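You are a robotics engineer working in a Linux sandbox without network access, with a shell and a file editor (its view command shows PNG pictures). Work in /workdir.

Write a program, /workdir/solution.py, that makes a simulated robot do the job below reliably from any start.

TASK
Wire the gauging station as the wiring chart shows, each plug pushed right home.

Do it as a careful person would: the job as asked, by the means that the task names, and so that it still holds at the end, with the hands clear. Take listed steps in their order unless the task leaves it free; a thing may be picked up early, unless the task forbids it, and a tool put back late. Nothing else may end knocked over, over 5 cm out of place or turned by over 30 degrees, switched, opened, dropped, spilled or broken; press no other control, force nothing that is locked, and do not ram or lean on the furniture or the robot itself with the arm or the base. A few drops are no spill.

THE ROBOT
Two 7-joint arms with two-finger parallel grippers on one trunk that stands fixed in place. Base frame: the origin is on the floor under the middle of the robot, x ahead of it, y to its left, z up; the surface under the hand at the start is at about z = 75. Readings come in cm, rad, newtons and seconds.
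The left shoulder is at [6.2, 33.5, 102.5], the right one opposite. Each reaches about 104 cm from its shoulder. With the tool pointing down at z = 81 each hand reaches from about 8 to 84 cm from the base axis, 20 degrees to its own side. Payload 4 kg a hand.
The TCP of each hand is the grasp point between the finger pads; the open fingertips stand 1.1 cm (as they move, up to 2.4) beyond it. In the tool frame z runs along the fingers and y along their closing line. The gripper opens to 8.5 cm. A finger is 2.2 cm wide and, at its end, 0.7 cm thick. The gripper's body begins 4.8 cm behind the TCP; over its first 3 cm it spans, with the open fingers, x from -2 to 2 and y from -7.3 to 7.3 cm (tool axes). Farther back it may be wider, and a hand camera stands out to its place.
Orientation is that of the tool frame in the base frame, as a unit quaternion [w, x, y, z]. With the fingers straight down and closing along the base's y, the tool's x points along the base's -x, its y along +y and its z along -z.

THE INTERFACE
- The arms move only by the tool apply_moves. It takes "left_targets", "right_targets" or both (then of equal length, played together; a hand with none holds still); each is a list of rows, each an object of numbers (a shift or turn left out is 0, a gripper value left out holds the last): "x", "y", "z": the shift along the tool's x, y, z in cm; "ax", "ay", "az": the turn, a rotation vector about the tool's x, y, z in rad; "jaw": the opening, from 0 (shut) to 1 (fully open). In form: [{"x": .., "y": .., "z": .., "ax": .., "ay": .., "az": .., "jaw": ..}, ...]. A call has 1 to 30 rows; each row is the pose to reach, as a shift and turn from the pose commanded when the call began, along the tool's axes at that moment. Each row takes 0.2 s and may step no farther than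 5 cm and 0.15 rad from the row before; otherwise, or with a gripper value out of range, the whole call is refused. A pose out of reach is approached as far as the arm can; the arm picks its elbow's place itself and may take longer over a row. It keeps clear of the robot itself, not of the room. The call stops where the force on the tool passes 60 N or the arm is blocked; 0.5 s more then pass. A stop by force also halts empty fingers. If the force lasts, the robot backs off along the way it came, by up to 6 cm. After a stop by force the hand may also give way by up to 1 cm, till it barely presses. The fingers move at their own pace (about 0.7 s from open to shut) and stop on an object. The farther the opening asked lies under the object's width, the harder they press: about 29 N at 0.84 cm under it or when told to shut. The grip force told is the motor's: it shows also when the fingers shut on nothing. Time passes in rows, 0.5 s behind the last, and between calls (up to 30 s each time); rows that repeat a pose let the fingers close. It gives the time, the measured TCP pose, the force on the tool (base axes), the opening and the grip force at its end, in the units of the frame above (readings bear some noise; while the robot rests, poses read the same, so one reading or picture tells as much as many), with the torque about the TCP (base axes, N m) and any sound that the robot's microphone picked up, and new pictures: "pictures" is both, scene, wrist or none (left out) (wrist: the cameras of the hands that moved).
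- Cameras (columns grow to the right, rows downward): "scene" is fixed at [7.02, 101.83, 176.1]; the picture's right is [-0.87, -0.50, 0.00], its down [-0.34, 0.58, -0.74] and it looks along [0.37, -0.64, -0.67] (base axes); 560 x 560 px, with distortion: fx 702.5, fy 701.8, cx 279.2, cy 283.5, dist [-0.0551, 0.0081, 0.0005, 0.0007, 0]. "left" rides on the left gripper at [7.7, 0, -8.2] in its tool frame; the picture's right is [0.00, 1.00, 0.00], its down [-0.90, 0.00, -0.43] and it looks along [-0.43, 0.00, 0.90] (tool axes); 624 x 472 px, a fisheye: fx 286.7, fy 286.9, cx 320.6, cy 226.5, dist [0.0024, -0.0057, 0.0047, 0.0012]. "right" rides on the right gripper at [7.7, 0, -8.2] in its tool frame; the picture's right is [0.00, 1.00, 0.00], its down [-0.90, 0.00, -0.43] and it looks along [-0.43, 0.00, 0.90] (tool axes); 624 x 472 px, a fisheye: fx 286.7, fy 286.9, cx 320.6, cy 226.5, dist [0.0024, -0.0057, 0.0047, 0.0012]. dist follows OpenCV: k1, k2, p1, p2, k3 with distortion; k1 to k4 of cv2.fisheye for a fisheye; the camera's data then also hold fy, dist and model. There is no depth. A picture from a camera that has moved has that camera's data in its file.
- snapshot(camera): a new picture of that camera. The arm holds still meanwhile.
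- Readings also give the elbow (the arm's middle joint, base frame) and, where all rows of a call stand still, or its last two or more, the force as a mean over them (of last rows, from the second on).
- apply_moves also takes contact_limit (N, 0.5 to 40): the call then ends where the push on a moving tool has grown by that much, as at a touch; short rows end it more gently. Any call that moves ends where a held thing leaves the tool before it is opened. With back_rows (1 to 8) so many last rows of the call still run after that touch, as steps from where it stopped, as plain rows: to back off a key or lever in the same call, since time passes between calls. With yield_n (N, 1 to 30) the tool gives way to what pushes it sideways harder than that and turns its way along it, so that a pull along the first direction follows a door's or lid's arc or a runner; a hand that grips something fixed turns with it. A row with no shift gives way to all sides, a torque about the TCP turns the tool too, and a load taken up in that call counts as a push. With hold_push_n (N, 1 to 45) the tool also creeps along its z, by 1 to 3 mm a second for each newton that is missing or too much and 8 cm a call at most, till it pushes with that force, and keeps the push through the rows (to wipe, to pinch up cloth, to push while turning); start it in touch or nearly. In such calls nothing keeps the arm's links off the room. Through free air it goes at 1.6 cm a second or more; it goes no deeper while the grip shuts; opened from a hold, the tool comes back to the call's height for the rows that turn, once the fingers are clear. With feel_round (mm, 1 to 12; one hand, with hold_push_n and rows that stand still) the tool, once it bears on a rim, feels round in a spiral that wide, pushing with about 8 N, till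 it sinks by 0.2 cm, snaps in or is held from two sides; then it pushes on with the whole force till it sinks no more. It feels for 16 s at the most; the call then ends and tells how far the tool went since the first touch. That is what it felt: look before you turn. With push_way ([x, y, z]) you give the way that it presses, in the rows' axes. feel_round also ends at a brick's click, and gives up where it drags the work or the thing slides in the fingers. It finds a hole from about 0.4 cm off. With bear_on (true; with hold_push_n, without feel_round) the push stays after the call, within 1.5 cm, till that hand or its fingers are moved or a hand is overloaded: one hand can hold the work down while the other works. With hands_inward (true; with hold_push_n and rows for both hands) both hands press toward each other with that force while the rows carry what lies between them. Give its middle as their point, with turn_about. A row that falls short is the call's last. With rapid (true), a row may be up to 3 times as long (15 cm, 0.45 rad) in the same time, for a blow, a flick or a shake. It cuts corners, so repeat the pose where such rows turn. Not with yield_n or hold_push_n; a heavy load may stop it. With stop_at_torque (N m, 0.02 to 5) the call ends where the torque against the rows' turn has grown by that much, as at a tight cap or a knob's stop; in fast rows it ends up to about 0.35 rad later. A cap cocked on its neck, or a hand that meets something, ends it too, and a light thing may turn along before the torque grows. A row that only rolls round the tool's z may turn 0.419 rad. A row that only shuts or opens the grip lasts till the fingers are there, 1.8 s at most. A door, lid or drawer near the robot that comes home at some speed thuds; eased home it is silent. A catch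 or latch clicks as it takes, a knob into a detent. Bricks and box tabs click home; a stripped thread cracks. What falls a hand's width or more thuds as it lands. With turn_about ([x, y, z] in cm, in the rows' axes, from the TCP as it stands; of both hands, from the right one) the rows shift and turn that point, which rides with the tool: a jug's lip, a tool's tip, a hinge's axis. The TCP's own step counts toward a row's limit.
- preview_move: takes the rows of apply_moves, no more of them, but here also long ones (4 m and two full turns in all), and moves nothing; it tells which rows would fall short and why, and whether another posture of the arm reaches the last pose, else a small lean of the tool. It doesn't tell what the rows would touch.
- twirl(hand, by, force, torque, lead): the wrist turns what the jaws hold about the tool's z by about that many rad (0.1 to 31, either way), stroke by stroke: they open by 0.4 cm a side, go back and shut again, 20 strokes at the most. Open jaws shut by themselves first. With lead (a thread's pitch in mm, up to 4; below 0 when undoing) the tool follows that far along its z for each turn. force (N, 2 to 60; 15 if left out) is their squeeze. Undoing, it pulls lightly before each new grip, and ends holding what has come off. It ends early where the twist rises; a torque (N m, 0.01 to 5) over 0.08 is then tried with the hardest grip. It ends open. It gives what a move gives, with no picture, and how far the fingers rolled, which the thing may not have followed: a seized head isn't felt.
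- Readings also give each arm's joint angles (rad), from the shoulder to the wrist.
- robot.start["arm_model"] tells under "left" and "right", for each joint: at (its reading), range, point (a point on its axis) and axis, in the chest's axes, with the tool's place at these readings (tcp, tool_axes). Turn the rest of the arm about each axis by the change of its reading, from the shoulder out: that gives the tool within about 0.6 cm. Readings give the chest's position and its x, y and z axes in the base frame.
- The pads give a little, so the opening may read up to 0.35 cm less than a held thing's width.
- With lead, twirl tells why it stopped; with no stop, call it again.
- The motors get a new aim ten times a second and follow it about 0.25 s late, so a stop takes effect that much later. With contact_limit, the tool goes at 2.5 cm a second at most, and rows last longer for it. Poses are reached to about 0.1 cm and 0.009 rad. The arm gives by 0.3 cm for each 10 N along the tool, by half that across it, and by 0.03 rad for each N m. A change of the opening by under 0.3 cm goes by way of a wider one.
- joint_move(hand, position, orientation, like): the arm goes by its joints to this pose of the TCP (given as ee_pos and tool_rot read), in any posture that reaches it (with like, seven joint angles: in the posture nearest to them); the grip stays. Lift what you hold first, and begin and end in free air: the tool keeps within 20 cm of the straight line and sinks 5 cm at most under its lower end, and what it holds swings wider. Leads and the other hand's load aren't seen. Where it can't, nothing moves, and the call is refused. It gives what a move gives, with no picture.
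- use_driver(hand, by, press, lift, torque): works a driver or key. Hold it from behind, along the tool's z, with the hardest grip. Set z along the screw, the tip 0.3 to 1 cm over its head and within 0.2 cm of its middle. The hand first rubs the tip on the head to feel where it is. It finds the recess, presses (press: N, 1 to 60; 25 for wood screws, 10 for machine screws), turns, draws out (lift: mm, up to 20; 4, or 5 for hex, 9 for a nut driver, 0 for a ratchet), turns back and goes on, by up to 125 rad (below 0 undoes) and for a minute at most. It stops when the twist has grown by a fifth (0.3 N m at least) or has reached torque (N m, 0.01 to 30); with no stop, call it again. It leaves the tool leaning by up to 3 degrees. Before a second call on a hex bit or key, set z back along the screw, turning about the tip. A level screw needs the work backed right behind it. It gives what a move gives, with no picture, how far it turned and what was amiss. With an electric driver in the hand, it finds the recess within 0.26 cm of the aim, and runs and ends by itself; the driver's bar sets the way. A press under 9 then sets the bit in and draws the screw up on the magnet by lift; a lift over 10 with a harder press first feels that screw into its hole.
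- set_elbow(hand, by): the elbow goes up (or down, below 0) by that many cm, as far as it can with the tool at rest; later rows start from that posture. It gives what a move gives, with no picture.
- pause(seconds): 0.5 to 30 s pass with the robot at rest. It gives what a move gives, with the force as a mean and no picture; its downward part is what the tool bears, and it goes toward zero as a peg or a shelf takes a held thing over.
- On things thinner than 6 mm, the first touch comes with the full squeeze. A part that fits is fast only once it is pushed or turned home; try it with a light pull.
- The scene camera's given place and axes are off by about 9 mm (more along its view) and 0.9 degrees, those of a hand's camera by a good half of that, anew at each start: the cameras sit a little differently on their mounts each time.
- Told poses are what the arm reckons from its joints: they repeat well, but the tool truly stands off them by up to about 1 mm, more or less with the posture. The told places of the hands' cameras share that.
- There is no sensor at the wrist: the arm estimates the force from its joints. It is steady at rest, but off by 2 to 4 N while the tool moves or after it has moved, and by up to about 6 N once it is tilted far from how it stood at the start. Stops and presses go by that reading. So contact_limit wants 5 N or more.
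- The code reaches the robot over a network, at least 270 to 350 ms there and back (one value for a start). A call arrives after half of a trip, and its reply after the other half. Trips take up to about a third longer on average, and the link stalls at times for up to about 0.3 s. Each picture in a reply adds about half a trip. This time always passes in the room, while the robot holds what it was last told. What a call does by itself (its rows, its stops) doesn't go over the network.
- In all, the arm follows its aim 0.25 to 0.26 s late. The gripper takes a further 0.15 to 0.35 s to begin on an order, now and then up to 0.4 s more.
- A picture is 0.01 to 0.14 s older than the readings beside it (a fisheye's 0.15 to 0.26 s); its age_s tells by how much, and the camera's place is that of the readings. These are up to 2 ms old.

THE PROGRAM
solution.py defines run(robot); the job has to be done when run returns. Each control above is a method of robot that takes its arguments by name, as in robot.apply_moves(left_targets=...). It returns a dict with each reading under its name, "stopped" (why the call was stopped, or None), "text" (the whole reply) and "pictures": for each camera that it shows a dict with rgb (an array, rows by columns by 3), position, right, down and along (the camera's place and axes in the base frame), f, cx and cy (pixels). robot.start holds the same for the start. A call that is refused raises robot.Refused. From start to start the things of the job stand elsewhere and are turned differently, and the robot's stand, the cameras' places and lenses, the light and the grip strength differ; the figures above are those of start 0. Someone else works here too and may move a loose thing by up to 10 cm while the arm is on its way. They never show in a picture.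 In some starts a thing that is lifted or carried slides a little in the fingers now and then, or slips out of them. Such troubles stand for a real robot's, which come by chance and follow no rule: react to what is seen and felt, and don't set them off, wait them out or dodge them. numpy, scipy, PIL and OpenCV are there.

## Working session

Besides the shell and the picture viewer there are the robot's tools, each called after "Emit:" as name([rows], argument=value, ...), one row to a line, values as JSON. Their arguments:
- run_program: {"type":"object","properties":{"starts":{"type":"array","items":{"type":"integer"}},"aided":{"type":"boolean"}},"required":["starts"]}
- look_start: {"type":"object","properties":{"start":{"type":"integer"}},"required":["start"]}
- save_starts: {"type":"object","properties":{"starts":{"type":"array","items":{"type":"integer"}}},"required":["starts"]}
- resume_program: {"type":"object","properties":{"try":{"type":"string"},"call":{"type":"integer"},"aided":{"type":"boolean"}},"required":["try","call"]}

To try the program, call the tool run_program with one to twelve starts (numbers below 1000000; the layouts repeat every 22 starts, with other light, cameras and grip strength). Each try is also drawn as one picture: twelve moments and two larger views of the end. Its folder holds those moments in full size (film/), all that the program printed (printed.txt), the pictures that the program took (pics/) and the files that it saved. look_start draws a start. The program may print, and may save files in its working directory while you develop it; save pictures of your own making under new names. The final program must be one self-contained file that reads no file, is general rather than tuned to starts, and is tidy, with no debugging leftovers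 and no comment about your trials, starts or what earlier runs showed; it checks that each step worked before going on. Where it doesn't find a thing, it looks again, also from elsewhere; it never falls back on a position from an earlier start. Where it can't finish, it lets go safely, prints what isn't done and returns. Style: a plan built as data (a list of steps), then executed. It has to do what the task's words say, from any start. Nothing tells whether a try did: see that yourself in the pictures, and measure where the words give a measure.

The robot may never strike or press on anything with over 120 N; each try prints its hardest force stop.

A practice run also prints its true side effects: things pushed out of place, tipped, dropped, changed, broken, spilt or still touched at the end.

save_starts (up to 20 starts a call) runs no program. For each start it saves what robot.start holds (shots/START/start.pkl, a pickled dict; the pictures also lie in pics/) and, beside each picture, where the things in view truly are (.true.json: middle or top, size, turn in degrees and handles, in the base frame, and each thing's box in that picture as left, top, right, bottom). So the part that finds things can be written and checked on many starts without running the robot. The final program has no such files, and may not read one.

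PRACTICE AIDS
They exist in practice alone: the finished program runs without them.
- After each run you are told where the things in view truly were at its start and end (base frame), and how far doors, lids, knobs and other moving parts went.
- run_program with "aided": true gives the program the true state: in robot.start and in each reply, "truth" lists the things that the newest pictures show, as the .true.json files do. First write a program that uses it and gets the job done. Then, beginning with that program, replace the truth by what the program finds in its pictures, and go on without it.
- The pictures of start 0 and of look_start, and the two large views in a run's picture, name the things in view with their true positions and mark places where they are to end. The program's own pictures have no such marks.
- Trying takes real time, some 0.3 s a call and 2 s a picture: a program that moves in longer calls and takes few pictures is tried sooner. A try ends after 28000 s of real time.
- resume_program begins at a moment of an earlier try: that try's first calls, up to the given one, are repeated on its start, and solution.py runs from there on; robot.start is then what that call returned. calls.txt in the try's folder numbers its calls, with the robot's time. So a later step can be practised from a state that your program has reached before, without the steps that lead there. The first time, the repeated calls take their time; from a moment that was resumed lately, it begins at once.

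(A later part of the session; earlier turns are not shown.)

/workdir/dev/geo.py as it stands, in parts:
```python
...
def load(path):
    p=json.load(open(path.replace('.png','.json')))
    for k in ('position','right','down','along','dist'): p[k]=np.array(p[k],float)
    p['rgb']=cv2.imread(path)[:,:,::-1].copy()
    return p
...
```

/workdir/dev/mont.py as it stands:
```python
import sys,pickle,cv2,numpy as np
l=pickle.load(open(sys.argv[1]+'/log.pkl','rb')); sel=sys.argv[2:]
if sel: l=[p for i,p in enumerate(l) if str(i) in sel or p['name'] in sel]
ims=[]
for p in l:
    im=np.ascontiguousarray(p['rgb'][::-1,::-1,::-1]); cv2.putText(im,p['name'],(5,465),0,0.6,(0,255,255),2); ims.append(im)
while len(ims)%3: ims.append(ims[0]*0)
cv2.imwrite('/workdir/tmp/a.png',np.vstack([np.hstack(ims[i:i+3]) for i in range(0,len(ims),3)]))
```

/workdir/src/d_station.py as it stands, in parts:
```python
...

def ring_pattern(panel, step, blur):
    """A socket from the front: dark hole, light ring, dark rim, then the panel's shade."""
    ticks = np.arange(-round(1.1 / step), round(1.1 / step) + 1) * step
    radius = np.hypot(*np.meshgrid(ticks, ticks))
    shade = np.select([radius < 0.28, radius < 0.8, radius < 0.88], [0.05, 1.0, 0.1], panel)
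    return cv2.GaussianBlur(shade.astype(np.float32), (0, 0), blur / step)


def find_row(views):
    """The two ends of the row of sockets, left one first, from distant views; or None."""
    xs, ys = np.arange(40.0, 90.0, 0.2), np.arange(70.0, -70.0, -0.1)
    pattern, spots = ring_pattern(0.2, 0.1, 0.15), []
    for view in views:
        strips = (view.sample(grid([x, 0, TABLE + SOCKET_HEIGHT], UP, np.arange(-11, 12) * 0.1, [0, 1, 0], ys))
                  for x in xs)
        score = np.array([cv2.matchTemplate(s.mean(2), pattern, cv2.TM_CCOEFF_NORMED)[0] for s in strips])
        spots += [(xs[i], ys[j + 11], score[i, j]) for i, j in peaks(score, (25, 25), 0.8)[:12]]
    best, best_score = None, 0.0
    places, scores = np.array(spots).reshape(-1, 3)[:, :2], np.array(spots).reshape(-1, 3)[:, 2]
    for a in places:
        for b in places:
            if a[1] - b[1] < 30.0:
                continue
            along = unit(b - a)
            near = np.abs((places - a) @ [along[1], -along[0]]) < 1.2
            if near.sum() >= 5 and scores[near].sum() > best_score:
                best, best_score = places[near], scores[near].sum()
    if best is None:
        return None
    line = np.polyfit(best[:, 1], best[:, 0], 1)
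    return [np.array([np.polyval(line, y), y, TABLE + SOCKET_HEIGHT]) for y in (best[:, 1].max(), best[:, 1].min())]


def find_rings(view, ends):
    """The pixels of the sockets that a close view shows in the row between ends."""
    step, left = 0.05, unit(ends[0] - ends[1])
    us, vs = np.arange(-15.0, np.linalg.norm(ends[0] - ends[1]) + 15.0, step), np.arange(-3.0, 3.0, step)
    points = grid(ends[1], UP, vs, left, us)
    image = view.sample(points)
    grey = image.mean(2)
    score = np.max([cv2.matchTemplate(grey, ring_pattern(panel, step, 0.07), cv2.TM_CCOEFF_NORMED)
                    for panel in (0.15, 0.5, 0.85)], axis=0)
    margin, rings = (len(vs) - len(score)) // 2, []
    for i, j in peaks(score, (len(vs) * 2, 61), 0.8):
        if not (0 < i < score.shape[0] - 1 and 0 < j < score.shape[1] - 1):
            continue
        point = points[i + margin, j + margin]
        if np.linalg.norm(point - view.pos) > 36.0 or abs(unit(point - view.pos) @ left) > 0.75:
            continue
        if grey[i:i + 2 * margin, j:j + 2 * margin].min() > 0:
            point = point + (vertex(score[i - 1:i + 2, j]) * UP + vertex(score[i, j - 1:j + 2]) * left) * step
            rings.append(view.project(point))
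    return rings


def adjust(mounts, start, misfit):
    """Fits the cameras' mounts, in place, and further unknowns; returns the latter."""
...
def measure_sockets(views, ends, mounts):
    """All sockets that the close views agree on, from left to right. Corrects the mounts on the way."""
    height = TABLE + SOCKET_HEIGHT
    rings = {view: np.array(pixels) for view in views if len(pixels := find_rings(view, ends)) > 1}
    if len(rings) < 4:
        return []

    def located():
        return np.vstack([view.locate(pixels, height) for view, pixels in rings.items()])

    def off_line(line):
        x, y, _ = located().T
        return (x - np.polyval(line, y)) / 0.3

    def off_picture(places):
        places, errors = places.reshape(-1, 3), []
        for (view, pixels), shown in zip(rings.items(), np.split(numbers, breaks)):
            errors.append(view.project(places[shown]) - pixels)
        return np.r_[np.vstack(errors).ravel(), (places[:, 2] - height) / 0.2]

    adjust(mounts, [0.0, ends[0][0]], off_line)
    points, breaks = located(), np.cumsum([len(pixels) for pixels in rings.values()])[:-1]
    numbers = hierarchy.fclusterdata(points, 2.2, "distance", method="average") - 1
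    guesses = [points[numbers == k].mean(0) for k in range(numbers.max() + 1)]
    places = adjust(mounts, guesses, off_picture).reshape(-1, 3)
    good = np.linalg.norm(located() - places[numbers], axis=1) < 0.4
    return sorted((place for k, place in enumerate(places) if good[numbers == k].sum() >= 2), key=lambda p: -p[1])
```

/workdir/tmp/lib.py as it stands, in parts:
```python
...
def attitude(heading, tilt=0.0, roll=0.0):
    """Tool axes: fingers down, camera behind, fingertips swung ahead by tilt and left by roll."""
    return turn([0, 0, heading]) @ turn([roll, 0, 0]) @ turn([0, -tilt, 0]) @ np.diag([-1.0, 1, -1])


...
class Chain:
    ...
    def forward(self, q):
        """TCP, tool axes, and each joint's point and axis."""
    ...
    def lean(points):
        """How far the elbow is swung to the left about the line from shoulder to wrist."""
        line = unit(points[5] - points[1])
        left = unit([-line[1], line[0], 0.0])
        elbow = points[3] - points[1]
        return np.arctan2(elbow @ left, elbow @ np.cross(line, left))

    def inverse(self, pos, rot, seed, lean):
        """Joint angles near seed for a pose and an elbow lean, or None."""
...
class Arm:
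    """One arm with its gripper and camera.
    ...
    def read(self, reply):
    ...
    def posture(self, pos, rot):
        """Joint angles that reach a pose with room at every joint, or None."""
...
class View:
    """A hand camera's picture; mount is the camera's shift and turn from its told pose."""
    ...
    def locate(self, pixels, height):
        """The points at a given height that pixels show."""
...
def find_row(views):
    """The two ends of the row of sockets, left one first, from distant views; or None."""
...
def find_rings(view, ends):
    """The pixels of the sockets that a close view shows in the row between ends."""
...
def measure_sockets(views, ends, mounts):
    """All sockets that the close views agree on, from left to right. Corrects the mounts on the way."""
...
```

Emit:
run_program(starts=[12,13,14,15,16,17,18,19,20,21])

```text
start 12: the program ran to its end; ended at 108 s after 43 calls; force stops 0; side effects: none; picture: runs/011_start12/film.png
truly, at the start (base frame, cm): green lead middle [35.3, 4.4, 75.2]; green plug middle [37.3, 31.8, 75.7], turned -43.0 degrees; green plug middle [33.4, -23.0, 75.7], turned -70.0 degrees; white lead middle [44.8, 4.5, 75.2]; white plug middle [43.5, 31.9, 75.7], turned -90.0 degrees; white plug middle [46.6, -22.9, 75.7], turned -141.0 degrees; red lead middle [41.2, 14.1, 75.7]; red plug middle [41.0, 41.5, 75.7], turned -3.0 degrees; red plug middle [45.9, -12.7, 76.0], turned -162.0 degrees; blue lead middle [51.8, -0.3, 75.2]; blue plug middle [51.9, 27.2, 75.7], turned -104.0 degrees; blue plug middle [51.7, -27.8, 75.7], turned -68.0 degrees; black lead middle [58.0, 25.4, 75.2]; black plug middle [62.2, 52.8, 75.7], turned -71.0 degrees; black plug middle [53.6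, -1.9, 75.7], turned -108.0 degrees; yellow lead middle [61.2, 3.2, 75.2]
truly, at the end (base frame, cm): green lead middle [35.3, 4.4, 75.2]; green plug middle [37.3, 31.8, 75.7], turned -43.0 degrees; green plug middle [33.4, -23.0, 75.7], turned -70.0 degrees; white lead middle [44.8, 4.5, 75.2]; white plug middle [43.5, 31.9, 75.7], turned -90.0 degrees; white plug middle [46.6, -22.9, 75.7], turned -141.0 degrees; red lead middle [41.2, 14.1, 75.7]; red plug middle [41.0, 41.5, 75.7], turned -3.0 degrees; red plug middle [45.9, -12.7, 76.0], turned -162.0 degrees; blue lead middle [51.8, -0.3, 75.2]; blue plug middle [51.9, 27.2, 75.7], turned -104.0 degrees; blue plug middle [51.7, -27.8, 75.7], turned -68.0 degrees; black lead middle [58.0, 25.4, 75.2]; black plug middle [62.2, 52.8, 75.7], turned -71.0 degrees; black plug middle [53.6, -1.9, 75.7], turned -108.0 degrees; yellow lead middle [61.2, 3.2, 75.2]
12 [66.71 40.19 78.97] [ 66.47 -22.13  79.03]

start 13: the program ran to its end; ended at 113 s after 44 calls; force stops 0; side effects: none; picture: runs/011_start13/film.png
truly, at the start (base frame, cm): green lead middle [43.0, 6.7, 75.2]; green plug middle [47.2, 33.8, 75.7], turned -48.0 degrees; green plug middle [38.7, -20.5, 75.7], turned -75.0 degrees; white lead middle [48.6, -10.9, 75.2]; white plug middle [47.8, 16.8, 75.7], turned -107.0 degrees; white plug middle [49.5, -38.6, 75.7], turned -40.0 degrees; red lead middle [62.2, 8.7, 75.3]; red plug middle [56.8, 35.5, 75.7], turned -159.0 degrees; red plug middle [67.7, -18.2, 75.7], turned 0.0 degrees; blue lead middle [61.8, -20.6, 75.3]; blue plug middle [67.5, 6.1, 75.7], turned -177.0 degrees; blue plug middle [56.3, -47.4, 75.7], turned -23.0 degrees; black lead middle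 [62.4, -5.1, 75.4]; black plug middle [67.2, 22.2, 75.7], turned -8.0 degrees; black plug middle [57.5, -32.4, 75.7], turned 175.0 degrees; yellow lead middle [59.4, -12.6, 75.4]
truly, at the end (base frame, cm): green lead middle [43.0, 6.7, 75.2]; green plug middle [47.2, 33.8, 75.7], turned -48.0 degrees; green plug middle [38.7, -20.5, 75.7], turned -75.0 degrees; white lead middle [48.6, -10.9, 75.2]; white plug middle [47.8, 16.8, 75.7], turned -107.0 degrees; white plug middle [49.5, -38.6, 75.7], turned -40.0 degrees; red lead middle [62.2, 8.7, 75.3]; red plug middle [56.8, 35.5, 75.7], turned -159.0 degrees; red plug middle [67.7, -18.2, 75.7], turned 0.0 degrees; blue lead middle [61.8, -20.6, 75.3]; blue plug middle [67.5, 6.1, 75.7], turned -177.0 degrees; blue plug middle [56.3, -47.4, 75.7], turned -23.0 degrees; black lead middle [62.4, -5.1, 75.4]; black plug middle [67.2, 22.2, 75.7], turned -8.0 degrees; black plug middle [57.5, -32.4, 75.7], turned 175.0 degrees; yellow lead middle [59.4, -12.6, 75.4]
12 [71.47 25.25 78.97] [ 71.57 -37.02  79.  ]

start 14: the program ran to its end; ended at 110 s after 43 calls; force stops 0; side effects: none; picture: runs/011_start14/film.png
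truly, at the start (base frame, cm): green lead middle [43.9, -1.5, 75.4]; green plug middle [47.1, 25.6, 75.7], turned -157.0 degrees; green plug middle [41.3, -28.7, 75.7], turned -87.0 degrees; white lead middle [43.8, -11.0, 75.4]; white plug middle [47.2, 16.3, 75.7], turned -16.0 degrees; white plug middle [39.3, -38.0, 75.7], turned -158.0 degrees; red lead middle [51.6, 3.5, 75.2]; red plug middle [52.6, 31.0, 75.7], turned -45.0 degrees; red plug middle [50.7, -24.0, 75.7], turned -46.0 degrees; blue lead middle [54.3, -10.7, 75.2]; blue plug middle [56.6, 16.7, 75.7], turned -107.0 degrees; blue plug middle [52.0, -38.0, 75.7], turned -19.0 degrees; black lead middle [60.0, -2.4, 75.2]; black plug middle [61.2, 25.2, 75.7], turned -69.0 degrees; black plug middle [54.1, -29.0, 75.7], turned -25.0 degrees; yellow lead middle [61.7, -11.2, 75.2]
truly, at the end (base frame, cm): green lead middle [43.9, -1.5, 75.4]; green plug middle [47.1, 25.6, 75.7], turned -157.0 degrees; green plug middle [41.3, -28.7, 75.7], turned -87.0 degrees; white lead middle [43.8, -11.0, 75.4]; white plug middle [47.2, 16.3, 75.7], turned -16.0 degrees; white plug middle [39.3, -38.0, 75.7], turned -158.0 degrees; red lead middle [51.6, 3.5, 75.2]; red plug middle [52.6, 31.0, 75.7], turned -45.0 degrees; red plug middle [50.7, -24.0, 75.7], turned -46.0 degrees; blue lead middle [54.3, -10.7, 75.2]; blue plug middle [56.6, 16.7, 75.7], turned -107.0 degrees; blue plug middle [52.0, -38.0, 75.7], turned -19.0 degrees; black lead middle [60.0, -2.4, 75.2]; black plug middle [61.2, 25.2, 75.7], turned -69.0 degrees; black plug middle [54.1, -29.0, 75.7], turned -25.0 degrees; yellow lead middle [61.7, -11.2, 75.2]
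12 [71.37 25.17 79.01] [ 71.52 -37.01  78.97]

start 15: the program ran to its end; ended at 109 s after 43 calls; force stops 0; side effects: none; picture: runs/011_start15/film.png
truly, at the start (base frame, cm): green lead middle [32.6, -4.5, 75.4]; green plug middle [33.0, 22.5, 75.7], turned -1.0 degrees; green plug middle [33.9, -31.5, 75.7], turned 174.0 degrees; white lead middle [32.9, -7.1, 75.3]; white plug middle [37.8, 20.2, 75.8], turned -99.0 degrees; white plug middle [29.1, -34.5, 75.7], turned -45.0 degrees; red lead middle [38.4, 5.3, 75.2]; red plug middle [35.2, 32.6, 75.7], turned -49.0 degrees; red plug middle [41.8, -21.9, 75.7], turned -34.0 degrees; blue lead middle [57.1, -5.1, 75.2]; blue plug middle [56.5, 22.4, 75.7], turned -154.0 degrees; blue plug middle [57.9, -32.6, 75.7], turned -63.0 degrees; black lead middle [53.6, 14.4, 75.3]; black plug middle [57.9, 41.7, 75.7], turned -40.0 degrees; black plug middle [48.4, -12.7, 75.7], turned -105.0 degrees; yellow lead middle [50.9, -0.5, 75.2]
truly, at the end (base frame, cm): green lead middle [32.6, -4.5, 75.4]; green plug middle [33.0, 22.5, 75.7], turned -1.0 degrees; green plug middle [33.9, -31.5, 75.7], turned 174.0 degrees; white lead middle [32.9, -7.1, 75.3]; white plug middle [37.8, 20.2, 75.8], turned -99.0 degrees; white plug middle [29.1, -34.5, 75.7], turned -45.0 degrees; red lead middle [38.4, 5.3, 75.2]; red plug middle [35.2, 32.6, 75.7], turned -49.0 degrees; red plug middle [41.8, -21.9, 75.7], turned -34.0 degrees; blue lead middle [57.1, -5.1, 75.2]; blue plug middle [56.5, 22.4, 75.7], turned -154.0 degrees; blue plug middle [57.9, -32.6, 75.7], turned -63.0 degrees; black lead middle [53.6, 14.4, 75.3]; black plug middle [57.9, 41.7, 75.7], turned -40.0 degrees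; black plug middle [48.4, -12.7, 75.7], turned -105.0 degrees; yellow lead middle [50.9, -0.5, 75.2]
12 [61.5  30.15 79.01] [ 61.51 -31.93  78.92]

start 16: the program crashed; ended at 90 s after 34 calls; force stops 0; side effects: none; picture: runs/011_start16/film.png
truly, at the start (base frame, cm): green lead middle [36.1, 19.3, 75.2]; green plug middle [39.7, 46.5, 75.7], turned -46.0 degrees; green plug middle [32.6, -8.0, 75.7], turned -74.0 degrees; white lead middle [36.7, -6.7, 75.2]; white plug middle [39.1, 20.9, 75.7], turned -113.0 degrees; white plug middle [34.4, -34.3, 75.7], turned -47.0 degrees; red lead middle [42.4, 10.9, 75.2]; red plug middle [43.2, 38.4, 75.7], turned -46.0 degrees; red plug middle [41.7, -16.5, 75.7], turned -49.0 degrees; blue lead middle [53.5, -3.7, 75.2]; blue plug middle [58.4, 23.3, 75.7], turned -106.0 degrees; blue plug middle [48.6, -30.7, 75.7], turned -99.0 degrees; black lead middle [46.5, 1.5, 75.2]; black plug middle [49.0, 29.1, 75.7], turned -68.0 degrees; black plug middle [43.9, -26.1, 75.7], turned -105.0 degrees; yellow lead middle [51.4, 4.6, 75.2]
truly, at the end (base frame, cm): green lead middle [36.1, 19.3, 75.2]; green plug middle [39.7, 46.5, 75.7], turned -46.0 degrees; green plug middle [32.6, -8.0, 75.7], turned -74.0 degrees; white lead middle [36.7, -6.7, 75.2]; white plug middle [39.1, 20.9, 75.7], turned -113.0 degrees; white plug middle [34.4, -34.3, 75.7], turned -47.0 degrees; red lead middle [42.4, 10.9, 75.2]; red plug middle [43.2, 38.4, 75.7], turned -46.0 degrees; red plug middle [41.7, -16.5, 75.7], turned -49.0 degrees; blue lead middle [53.5, -3.7, 75.2]; blue plug middle [58.4, 23.3, 75.7], turned -106.0 degrees; blue plug middle [48.6, -30.7, 75.7], turned -99.0 degrees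; black lead middle [46.5, 1.5, 75.2]; black plug middle [49.0, 29.1, 75.7], turned -68.0 degrees; black plug middle [43.9, -26.1, 75.7], turned -105.0 degrees; yellow lead middle [51.4, 4.6, 75.2]
12 [61.43 40.2  78.95] [ 61.49 -22.    79.04]
Traceback (most recent call last):
  File "solution.py", line 153, in to_joints
    reply = self.robot.joint_move(hand=self.hand, position=pos.tolist(),
  File "solution.py", line 425, in call
    try: d = getattr(s._r, name)(**kw)
             ~~~~~~~~~~~~~~~~~~~^^^^^^
Refused: it found no way there; nothing moved

During handling of the above exception, another exception occurred:

Traceback (most recent call last):
  File "solution.py", line 451, in run
    try: _run(spy)
         ~~~~^^^^^
  File "solution.py", line 408, in run
    R.go_home()
    ~~~~~~~~~^^
  File "solution.py", line 221, in go_home
    self.travel(home, attitude(0.0, 0.1))
    ~~~~~~~~~~~^^^^^^^^^^^^^^^^^^^^^^^^^^
  File "solution.py", line 215, in travel
    self.to_joints(middle)
    ~~~~~~~~~~~~~~^^^^^^^^
  File "solution.py", line 156, in to_joints
    raise Trouble(f"the {self.hand} arm cannot go there: {refusal}")
<run_path>.Trouble: the right arm cannot go there: it found no way there; nothing moved

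start 17: the program ran to its end; ended at 106 s after 43 calls; force stops 0; side effects: none; picture: runs/011_start17/film.png
truly, at the start (base frame, cm): green lead middle [42.6, 14.1, 75.3]; green plug middle [46.0, 41.3, 75.7], turned -165.0 degrees; green plug middle [39.2, -13.1, 75.7], turned -24.0 degrees; white lead middle [41.5, -6.5, 75.2]; white plug middle [36.3, 20.6, 75.7], turned -136.0 degrees; white plug middle [46.8, -33.7, 75.7], turned -17.0 degrees; red lead middle [48.9, 6.4, 75.2]; red plug middle [50.5, 33.8, 75.7], turned -83.0 degrees; red plug middle [47.4, -21.1, 75.7], turned -52.0 degrees; blue lead middle [53.9, -12.9, 75.3]; blue plug middle [48.3, 14.1, 75.8], turned -75.0 degrees; blue plug middle [59.1, -39.9, 75.7], turned 4.0 degrees; black lead middle [58.5, 10.9, 75.2]; black plug middle [61.8, 38.2, 75.7], turned -52.0 degrees; black plug middle [56.5, -16.6, 75.7], turned -39.0 degrees; yellow lead middle [55.1, 1.6, 75.3]
truly, at the end (base frame, cm): green lead middle [42.6, 14.1, 75.3]; green plug middle [46.0, 41.3, 75.7], turned -165.0 degrees; green plug middle [39.2, -13.1, 75.7], turned -24.0 degrees; white lead middle [41.5, -6.5, 75.2]; white plug middle [36.3, 20.6, 75.7], turned -136.0 degrees; white plug middle [46.8, -33.7, 75.7], turned -17.0 degrees; red lead middle [48.9, 6.4, 75.2]; red plug middle [50.5, 33.8, 75.7], turned -83.0 degrees; red plug middle [47.4, -21.1, 75.7], turned -52.0 degrees; blue lead middle [53.9, -12.9, 75.3]; blue plug middle [48.3, 14.1, 75.8], turned -75.0 degrees; blue plug middle [59.1, -39.9, 75.7], turned 4.0 degrees; black lead middle [58.5, 10.9, 75.2]; black plug middle [61.8, 38.2, 75.7], turned -52.0 degrees; black plug middle [56.5, -16.6, 75.7], turned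 -39.0 degrees; yellow lead middle [55.1, 1.6, 75.3]
12 [66.33 35.32 78.92] [ 66.55 -26.84  79.05]

start 18: the program ran to its end; ended at 119 s after 47 calls; force stops 0; side effects: none; picture: runs/011_start18/film.png
truly, at the start (base frame, cm): green lead middle [44.1, 3.6, 75.2]; green plug middle [46.4, 31.0, 75.7], turned -44.0 degrees; green plug middle [41.9, -23.8, 75.7], turned -71.0 degrees; white lead middle [45.6, -12.8, 75.2]; white plug middle [47.2, 14.9, 75.7], turned -112.0 degrees; white plug middle [44.0, -40.4, 75.7], turned -46.0 degrees; red lead middle [53.2, -3.5, 75.2]; red plug middle [55.8, 23.9, 75.7], turned -37.0 degrees; red plug middle [50.6, -30.9, 75.7], turned -48.0 degrees; blue lead middle [63.2, -25.2, 75.2]; blue plug middle [68.4, 1.8, 75.7], turned -97.0 degrees; blue plug middle [58.1, -52.2, 75.7], turned -118.0 degrees; black lead middle [60.6, 3.6, 75.3]; black plug middle [62.3, 31.3, 75.7], turned -141.0 degrees; black plug middle [58.6, -24.0, 75.8], turned -97.0 degrees; yellow lead middle [59.6, -13.5, 75.5]
truly, at the end (base frame, cm): green lead middle [44.1, 3.6, 75.2]; green plug middle [46.4, 31.0, 75.7], turned -44.0 degrees; green plug middle [41.9, -23.8, 75.7], turned -71.0 degrees; white lead middle [45.6, -12.8, 75.2]; white plug middle [47.2, 14.9, 75.7], turned -112.0 degrees; white plug middle [44.0, -40.4, 75.7], turned -46.0 degrees; red lead middle [53.2, -3.5, 75.2]; red plug middle [55.8, 23.9, 75.7], turned -37.0 degrees; red plug middle [50.6, -30.9, 75.7], turned -48.0 degrees; blue lead middle [63.2, -25.2, 75.2]; blue plug middle [68.4, 1.8, 75.7], turned -97.0 degrees; blue plug middle [58.1, -52.2, 75.7], turned -118.0 degrees; black lead middle [60.6, 3.6, 75.3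]; black plug middle [62.3, 31.3, 75.7], turned -141.0 degrees; black plug middle [58.6, -24.0, 75.8], turned -97.0 degrees; yellow lead middle [59.6, -13.5, 75.5]
12 [71.57 20.16 78.99] [ 71.59 -41.95  78.98]

start 19: the program ran to its end; ended at 111 s after 43 calls; force stops 0; side effects: none; picture: runs/011_start19/film.png
truly, at the start (base frame, cm): green lead middle [35.3, 11.1, 75.2]; green plug middle [35.5, 38.5, 75.7], turned -176.0 degrees; green plug middle [35.0, -16.4, 75.7], turned -8.0 degrees; white lead middle [39.7, -1.6, 75.3]; white plug middle [32.9, 25.3, 75.8], turned -71.0 degrees; white plug middle [44.6, -28.8, 75.7], turned -168.0 degrees; red lead middle [44.0, 11.2, 75.2]; red plug middle [42.6, 38.6, 75.7], turned -41.0 degrees; red plug middle [45.5, -16.3, 75.7], turned -45.0 degrees; blue lead middle [49.3, -10.2, 75.2]; blue plug middle [51.2, 17.2, 75.7], turned -107.0 degrees; blue plug middle [47.4, -37.6, 75.7], turned -71.0 degrees; black lead middle [52.6, 12.4, 75.2]; black plug middle [52.6, 40.1, 75.7], turned -62.0 degrees; black plug middle [52.6, -15.3, 75.7], turned -99.0 degrees; yellow lead middle [62.6, -2.8, 75.2]
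truly, at the end (base frame, cm): green lead middle [35.3, 11.1, 75.2]; green plug middle [35.5, 38.5, 75.7], turned -176.0 degrees; green plug middle [35.0, -16.4, 75.7], turned -8.0 degrees; white lead middle [39.7, -1.6, 75.3]; white plug middle [32.9, 25.3, 75.8], turned -71.0 degrees; white plug middle [44.6, -28.8, 75.7], turned -168.0 degrees; red lead middle [44.0, 11.2, 75.2]; red plug middle [42.6, 38.6, 75.7], turned -41.0 degrees; red plug middle [45.5, -16.3, 75.7], turned -45.0 degrees; blue lead middle [49.3, -10.2, 75.2]; blue plug middle [51.2, 17.2, 75.7], turned -107.0 degrees; blue plug middle [47.4, -37.6, 75.7], turned -71.0 degrees; black lead middle [52.6, 12.4, 75.2]; black plug middle [52.6, 40.1, 75.7], turned -62.0 degrees; black plug middle [52.6, -15.3, 75.7], turned -99.0 degrees; yellow lead middle [62.6, -2.8, 75.2]
12 [66.27 35.3  79.  ] [ 66.42 -26.98  78.98]

start 20: the program ran to its end; ended at 109 s after 43 calls; force stops 0; side effects: none; picture: runs/011_start20/film.png
truly, at the start (base frame, cm): green lead middle [35.8, -4.5, 75.2]; green plug middle [37.0, 23.0, 75.7], turned -42.0 degrees; green plug middle [34.7, -31.9, 75.7], turned -69.0 degrees; white lead middle [52.7, -12.1, 75.2]; white plug middle [52.2, 15.6, 75.7], turned -109.0 degrees; white plug middle [53.2, -39.8, 75.7], turned -41.0 degrees; red lead middle [44.1, 10.0, 75.2]; red plug middle [40.9, 37.2, 75.7], turned -38.0 degrees; red plug middle [47.2, -17.3, 75.7], turned -41.0 degrees; blue lead middle [62.5, -2.9, 75.2]; blue plug middle [61.0, 24.5, 75.7], turned -100.0 degrees; blue plug middle [64.0, -30.3, 75.7], turned -65.0 degrees; black lead middle [57.6, 19.4, 75.2]; black plug middle [61.7, 46.8, 75.7], turned -69.0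 degrees; black plug middle [54.8, -8.1, 75.7], turned -150.0 degrees; yellow lead middle [64.5, -12.1, 75.2]
truly, at the end (base frame, cm): green lead middle [35.8, -4.5, 75.2]; green plug middle [37.0, 23.0, 75.7], turned -42.0 degrees; green plug middle [34.7, -31.9, 75.7], turned -69.0 degrees; white lead middle [52.7, -12.1, 75.2]; white plug middle [52.2, 15.6, 75.7], turned -109.0 degrees; white plug middle [53.2, -39.8, 75.7], turned -41.0 degrees; red lead middle [44.1, 10.0, 75.2]; red plug middle [40.9, 37.2, 75.7], turned -38.0 degrees; red plug middle [47.2, -17.3, 75.7], turned -41.0 degrees; blue lead middle [62.5, -2.9, 75.2]; blue plug middle [61.0, 24.5, 75.7], turned -100.0 degrees; blue plug middle [64.0, -30.3, 75.7], turned -65.0 degrees; black lead middle [57.6, 19.4, 75.2]; black plug middle [61.7, 46.8, 75.7], turned -69.0 degrees; black plug middle [54.8, -8.1, 75.7], turned -150.0 degrees; yellow lead middle [64.5, -12.1, 75.2]
10 [66.52 35.26 78.98] [ 66.57 -26.91  79.1 ]

start 21: the program ran to its end; ended at 111 s after 43 calls; force stops 0; side effects: none; picture: runs/011_start21/film.png
truly, at the start (base frame, cm): green lead middle [30.1, -8.6, 75.2]; green plug middle [29.0, 18.8, 75.7], turned -37.0 degrees; green plug middle [31.1, -36.1, 75.7], turned -64.0 degrees; white lead middle [35.1, -17.9, 75.2]; white plug middle [37.7, 9.7, 75.7], turned -114.0 degrees; white plug middle [32.7, -45.5, 75.7], turned -47.0 degrees; red lead middle [39.7, 4.0, 75.2]; red plug middle [36.8, 31.4, 75.7], turned -38.0 degrees; red plug middle [42.5, -23.3, 75.7], turned -42.0 degrees; blue lead middle [43.7, -5.4, 75.2]; blue plug middle [43.2, 22.1, 75.7], turned -102.0 degrees; blue plug middle [44.2, -32.9, 75.7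], turned -66.0 degrees; black lead middle [54.5, 7.1, 75.2]; black plug middle [52.7, 34.6, 75.7], turned -99.0 degrees; black plug middle [56.7, -20.1, 75.7], turned -29.0 degrees; yellow lead middle [51.7, -19.0, 75.3]
truly, at the end (base frame, cm): green lead middle [30.1, -8.6, 75.2]; green plug middle [29.0, 18.8, 75.7], turned -37.0 degrees; green plug middle [31.1, -36.1, 75.7], turned -64.0 degrees; white lead middle [35.1, -17.9, 75.2]; white plug middle [37.7, 9.7, 75.7], turned -114.0 degrees; white plug middle [32.7, -45.5, 75.7], turned -47.0 degrees; red lead middle [39.7, 4.0, 75.2]; red plug middle [36.8, 31.4, 75.7], turned -38.0 degrees; red plug middle [42.5, -23.3, 75.7], turned -42.0 degrees; blue lead middle [43.7, -5.4, 75.2]; blue plug middle [43.2, 22.1, 75.7], turned -102.0 degrees; blue plug middle [44.2, -32.9, 75.7], turned -66.0 degrees; black lead middle [54.5, 7.1, 75.2]; black plug middle [52.7, 34.6, 75.7], turned -99.0 degrees; black plug middle [56.7, -20.1, 75.7], turned -29.0 degrees; yellow lead middle [51.7, -19.0, 75.3]
12 [61.44 25.19 79.03] [ 61.5  -36.95  78.98]
```

```bash
cd /workdir; tail -8 runs/011_start16/trace.txt | cut -c1-220; cat > tmp/t1.py <<'EOF'
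import sys,pickle,time,glob
exec(open('tmp/lib.py').read())
np.set_printoptions(precision=2,suppress=True,linewidth=200)
st=20
L=pickle.load(open(glob.glob(f'runs/01[01]_start{st}/log.pkl')[0],'rb'))
M={'left':np.zeros(6),'right':np.zeros(6)}
V=[View(p,M[p['hand']]) for p in L]
ends=find_row(V[:2]); print(ends)
for v in V[2:12]: print(np.sort(v.locate(np.array(find_rings(v,ends)),79)[:,1])[::-1])
S=np.array(measure_sockets(V[2:12],ends,list(M.values()))); print(S.T,M)
EOF
python tmp/t1.py; python dev/mont.py runs/011_start20 0 5 6 9 10 11
```

```text
28 pic 9 right 
29 83.4 joint right [54.79 -1.92 91.38] F [-0.2 -1.7  0.2] w 8.51 lean 0.52 ey -9 q5-7 [ 2.58 -0.84 -0.12] travel>to_joints 
30 85.5 joint right [54.58  4.2  91.2 ] F [-0.3 -1.1 -0.5] w 8.51 lean 0.77 ey 1 q5-7 [ 2.85 -1.07 -0.51] travel>to_joints 
31 pic 10 right 
32 88.4 joint right [55.27  1.32 90.81] F [-0.2  0.4  0.5] w 8.51 lean 0.79 ey -0 q5-7 [ 2.74 -1.02 -0.99] travel>to_joints 
33 pic 11 right 
## 12 [61.43 40.2  78.95] [ 61.49 -22.    79.04]
REFUSED joint_move it found no way there; nothing moved go_home>travel>to_joints
[array([67.48, 36.2 , 79.  ]), array([ 67.67, -27.5 ,  79.  ])]
[35.84 31.89 27.93 23.99]
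[35.98 32.06 28.15 24.26]
[36.36 32.45 28.54 24.64 -1.53]
[ 33.04  29.01  25.    14.69   6.31   2.14  -2.02  -6.18 -16.52]
[29.08 25.08 -1.64 -5.74]
[ -0.92  -5.15 -15.73 -27.3 ]
[ -1.49  -5.63 -15.99 -27.41]
[ -2.03  -6.18 -16.55 -28.01]
[ 24.64  10.31   6.13   1.97  -2.2   -6.38 -16.84]
[ -2.5   -6.66 -17.17]
[[ 66.52  66.52  66.55  66.55  66.46  66.46  66.46  66.46  66.52  66.57]
 [ 35.26  31.46  27.64  23.83   6.01   2.02  -1.95  -5.93 -15.91 -26.91]
 [ 78.98  78.97  78.95  78.93  78.99  79.    79.06  79.06  79.06  79.1 ]] {'left': array([-0.44, -0.51,  0.22,  0.  , -0.01,  0.  ]), 'right': array([ 0.3 , -0.32,  0.35,  0.01,  0.  , -0.  ])}
```

View /workdir/tmp/a.png

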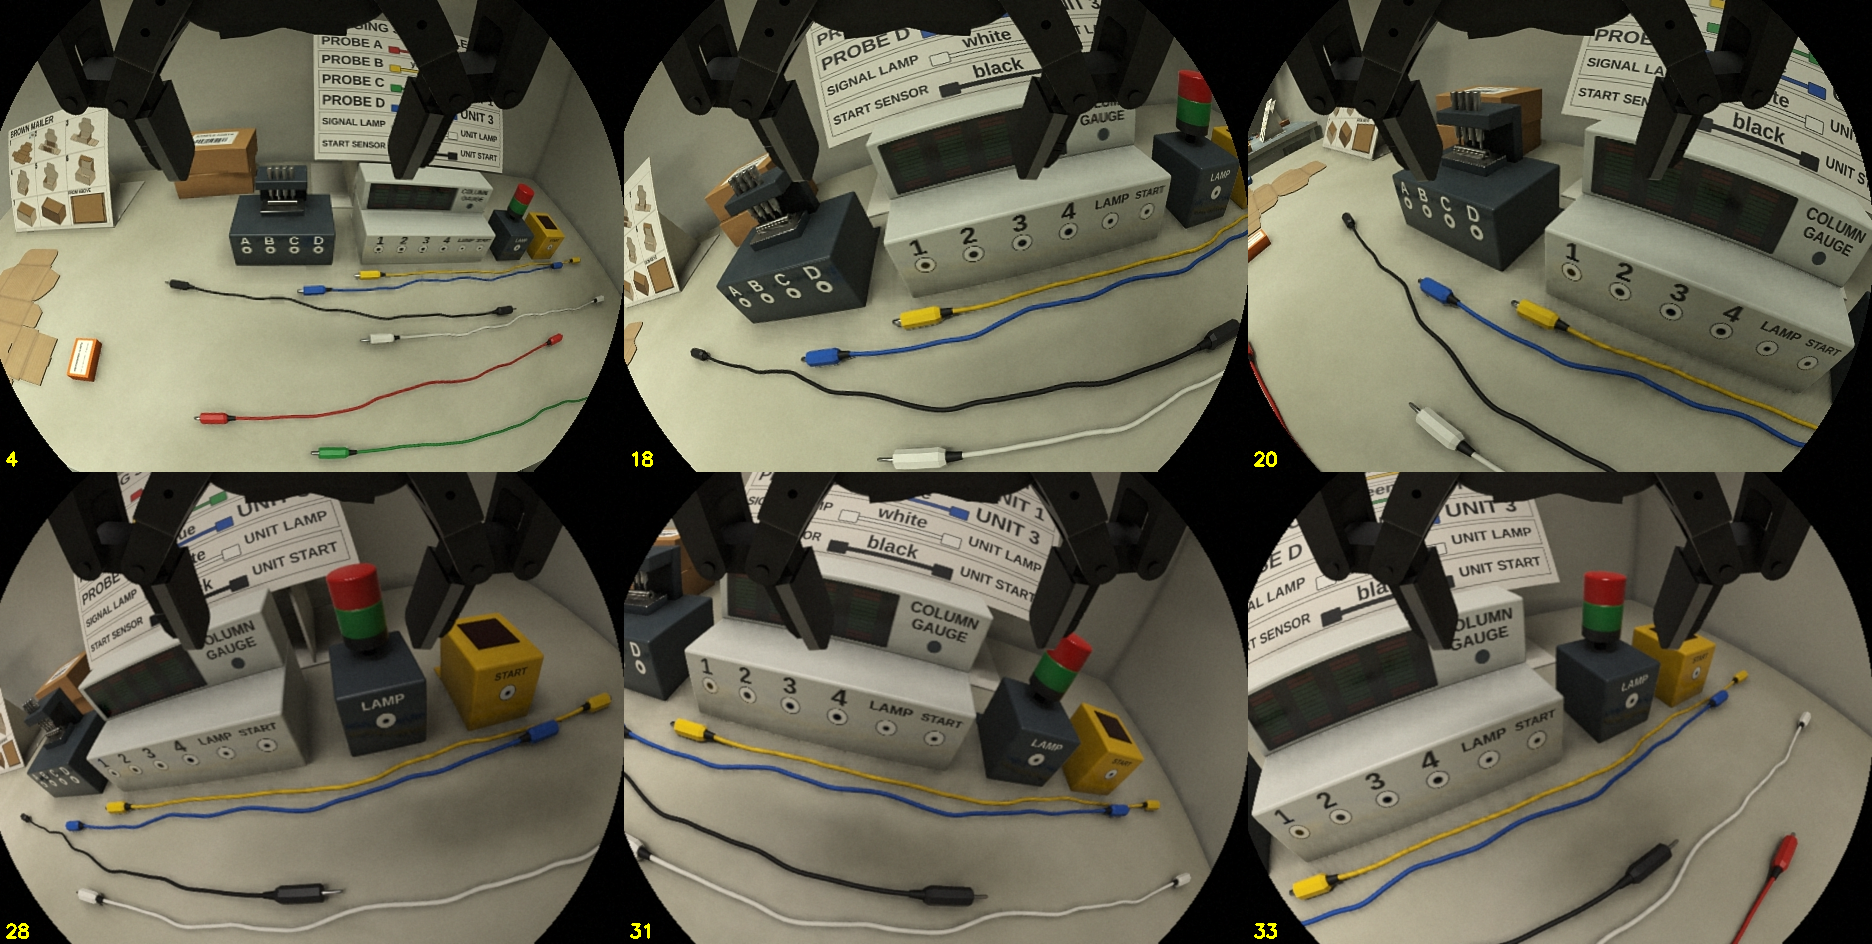

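```bash
cd /workdir && python - <<'EOF'
s=open('src/d_station.py').read()
s=s.replace("def ring_pattern(panel, step, blur):","def ring_pattern(hole, panel, step, blur):")
s=s.replace("np.select([radius < 0.28, radius < 0.8, radius < 0.88], [0.05, 1.0, 0.1], panel)","np.select([radius < hole, radius < 0.78, radius < 0.88], [0.05, 1.0, 0.1], panel)")
s=s.replace("ring_pattern(0.2, 0.1, 0.15)","ring_pattern(0.28, 0.2, 0.1, 0.15)")
s=s.replace('''ring_pattern(panel, step, 0.07), cv2.TM_CCOEFF_NORMED)
                    for panel in (0.15, 0.5, 0.85)], axis=0)''','''ring_pattern(hole, panel, step, 0.08), cv2.TM_CCOEFF_NORMED)
                    for hole in (0.24, 0.38) for panel in (0.15, 0.6, 0.95)], axis=0)''')
open('src/d_station.py','w').write(s)
EOF
cat src/[a-d]_*.py > tmp/lib.py
cat > tmp/t1.py <<'EOF'
import sys,pickle,time,glob
exec(open('tmp/lib.py').read().replace("    return sorted((place","    global DBG; DBG=np.bincount(numbers[good])[np.argsort(-places[:,1])], (~good).sum(), np.sqrt(np.mean(off_picture(places)**2))\n    return sorted((place"))
np.set_printoptions(precision=2,suppress=True,linewidth=200)
OFF=np.array([0,3.8,7.6,11.4,21.2,25.2,29.2,33.2,37.2,41.2,51.2,62.2])
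out={}
for st in range(22):
    L=pickle.load(open(glob.glob(f'runs/01[01]_start{st}/log.pkl')[0],'rb'))
    M={'left':np.zeros(6),'right':np.zeros(6)}
    V=[View(p,M[p['hand']]) for p in L]
    ends=find_row(V[:2])
    S=np.array(measure_sockets(V[2:12],ends,list(M.values())))
    fx=round((S[0,0]-1.5)/5)*5+1.5; A=round(S[0,1]/5)*5+0.2
    E=S-np.c_[np.full(12,fx),A-OFF,np.full(12,79)] if len(S)==12 else S*np.nan
    print(st,fx,A,len(S),np.abs(E).max(0),*DBG, np.array(ends)[:,1]-S[[0,-1],1])
    out[st]=(S,M,fx,A)
pickle.dump(out,open('tmp/cal.pkl','wb'))
EOF
python tmp/t1.py
```

```text
0 71.5 40.2 12 [0.18 0.08 0.09] [4 5 5 6 7 7 6 6 6 6 6 4] 0 0.2910953093210917 [0.04 0.32]
1 66.5 30.2 12 [0.13 0.1  0.06] [4 5 5 6 7 8 6 6 8 7 6 4] 0 0.18555741039485946 [1.32 0.36]
2 61.5 25.2 12 [0.15 0.05 0.08] [4 5 5 6 7 8 6 7 7 7 6 3] 0 0.4480786715915381 [1.19 0.85]
3 71.5 40.2 12 [0.07 0.08 0.06] [4 5 5 6 6 6 6 7 7 6 5 3] 0 0.11608779701460147 [4.56 0.42]
4 61.5 25.2 12 [0.12 0.11 0.06] [3 4 5 6 7 6 6 7 7 7 6 4] 0 0.24003696442224612 [-0.51 -0.6 ]
5 61.5 25.2 12 [0.05 0.04 0.06] [4 5 5 6 7 6 6 7 5 7 6 4] 0 0.12697383280165947 [0.36 0.16]
6 61.5 35.2 12 [0.09 0.04 0.02] [4 5 5 6 7 8 7 6 8 7 6 4] 0 0.16979357765430403 [ 0.28 -0.19]
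7 66.5 35.2 12 [0.15 0.24 0.1 ] [3 4 5 5 7 7 6 6 8 7 6 4] 0 0.40380196573169996 [0.86 0.12]
8 71.5 20.2 12 [0.19 0.07 0.06] [4 5 5 6 7 8 8 7 7 6 6 4] 0 0.23057342814827927 [ 1.23 -0.47]
9 61.5 25.2 12 [0.05 0.06 0.05] [5 5 5 6 7 7 7 6 8 7 6 4] 0 0.134504642663868 [ 0.65 -0.4 ]
10 61.5 30.2 12 [0.11 0.07 0.02] [4 5 5 6 7 7 7 6 8 7 6 4] 0 0.1290668640618218 [ 0.47 -0.57]
11 66.5 30.2 12 [0.05 0.06 0.05] [4 5 5 6 7 8 6 7 8 7 6 4] 0 0.20440135426614534 [ 1.05 -0.26]
12 66.5 40.2 12 [0.24 0.23 0.23] [4 5 5 6 7 6 6 7 2 0 4 1 5 4] 6 3.0330305306845635 [-0.57 -0.18]
13 71.5 25.2 12 [0.05 0.06 0.04] [4 5 5 5 7 7 6 6 8 7 6 2] 0 0.19187872297091157 [ 0.44 -1.99]
14 71.5 25.2 12 [0.15 0.02 0.04] [4 5 5 6 7 8 6 6 8 7 6 4] 0 0.26297964066414353 [-0.09  0.21]
15 61.5 30.2 12 [0.04 0.07 0.1 ] [4 5 5 6 7 8 6 7 8 7 6 4] 0 0.17041240625625806 [-0.05 -0.67]
16 61.5 40.2 12 [0.07 0.07 0.05] [4 5 5 6 7 7 6 6 7 7 5 3] 0 0.2096920172693716 [ 4.11 -0.8 ]
17 66.5 35.2 12 [0.18 0.16 0.07] [4 5 5 6 7 8 6 7 8 7 6 4] 0 0.44933601313968163 [ 0.96 -0.56]
18 71.5 20.2 12 [0.14 0.06 0.07] [3 5 5 6 7 8 6 7 8 7 6 3] 0 0.21891113292960257 [0.84 0.04]
19 66.5 35.2 12 [0.24 0.1  0.03] [3 5 5 6 7 8 6 7 7 7 6 4] 0 0.20706937062055633 [ 0.6  -0.22]
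20 66.5 35.2 12 [0.07 0.06 0.15] [3 4 5 6 7 7 6 6 8 7 6 3] 0 0.3023134149352971 [ 0.94 -0.55]
21 61.5 25.2 12 [0.05 0.04 0.03] [4 5 5 6 7 8 6 6 7 7 5 3] 0 0.15622297689411554 [ 0.3  -0.14]
```

```bash
cd /workdir && python - <<'EOF'
s=open('src/d_station.py').read()
a=s.index("    points, breaks = located()"); b=s.index("    good = np.linalg")
s=s[:a]+'''    breaks = np.cumsum([len(pixels) for pixels in rings.values()])[:-1]
    for _ in range(3):
        points = located()
        numbers = hierarchy.fclusterdata(points, 2.2, "distance", method="average") - 1
        guesses = [np.median(points[numbers == k], axis=0) for k in range(numbers.max() + 1)]
        places = adjust(mounts, guesses, off_picture).reshape(-1, 3)
'''+s[b:]
open('src/d_station.py','w').write(s)
EOF
cat src/[a-d]_*.py > tmp/lib.py; sed -i 's/in range(22)/in map(int,sys.argv[1:])/; s/^pickle.dump/if len(out)==22: pickle.dump/' tmp/t1.py; python tmp/t1.py 12 7
cat > tmp/t4.py <<'EOF'
import sys,pickle,time
exec(open('tmp/lib.py').read())
np.set_printoptions(precision=2,suppress=True,linewidth=200)
class Rb: start=pickle.load(open('shots/16/start.pkl','rb'))
R=Arm(Rb,'right')
L=pickle.load(open('runs/011_start16/log.pkl','rb'))
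s=L[-1]['state']; q=np.array(s['right_joint angles']); pos=np.array(s['right_ee_pos'])
home=np.array(R.HOME['right']); goal=R.posture(home,attitude(0,0.1))
mid=(q+goal)/2; tcp,tool,pts,_=R.chain.forward(mid)
m2=R.chain.inverse((pos+home)/2,tool,mid,R.chain.lean(pts))
for a in (q,mid,m2,goal): 
    t,_,p,_=R.chain.forward(a); print(a,t,'elbow',p[3],'wrist',p[5],R.chain.lean(p))
EOF
python tmp/t4.py; ls runs/011_start16 runs/011_start16/film
```

```text
12 66.5 40.2 12 [0.24 0.08 0.1 ] [4 5 5 6 7 6 6 7 6 6 6 4] 0 0.27263052696249057 [-0.63 -0.25]
7 66.5 35.2 12 [0.15 0.24 0.1 ] [3 4 5 5 7 7 6 6 8 7 6 4] 0 0.4038018898828923 [0.86 0.12]
[ 1.33  0.92  1.03  1.35  2.74 -1.02 -0.99] [55.21  1.29 90.77] elbow [ 14.79  -0.3  127.49] wrist [ 43.66   8.41 118.59] 0.7859480325094471
[ 1.71  0.62  1.68  1.6   2.81 -1.22 -0.36] [ 47.03 -14.11 109.82] elbow [  3.67  -8.01 136.3 ] wrist [ 35.05  -6.25 137.26] 0.9201751822005279
[ 1.76  0.71  1.61  1.85  2.72 -0.99 -0.37] [ 44.62 -13.34 100.37] elbow [  1.84  -5.47 134.08] wrist [ 32.65  -5.5  127.82] 0.9194167544857852
[ 2.09  0.32  2.33  1.84  2.88 -1.43  0.27] [ 34. -28. 110.] elbow [  0.49 -20.21 142.24] wrist [ 30.92 -27.97 140.8 ] 0.5000010118591659
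runs/011_start16:
calls.txt
film
film.png
log.pkl
pics
printed.txt
solution.py
trace.txt

runs/011_start16/film:
00_0s.png
01_8s.png
02_18s.png
03_26s.png
04_36s.png
05_43s.png
06_58s.png
07_64s.png
08_73s.png
09_81s.png
10_86s.png
11_90s.png
```

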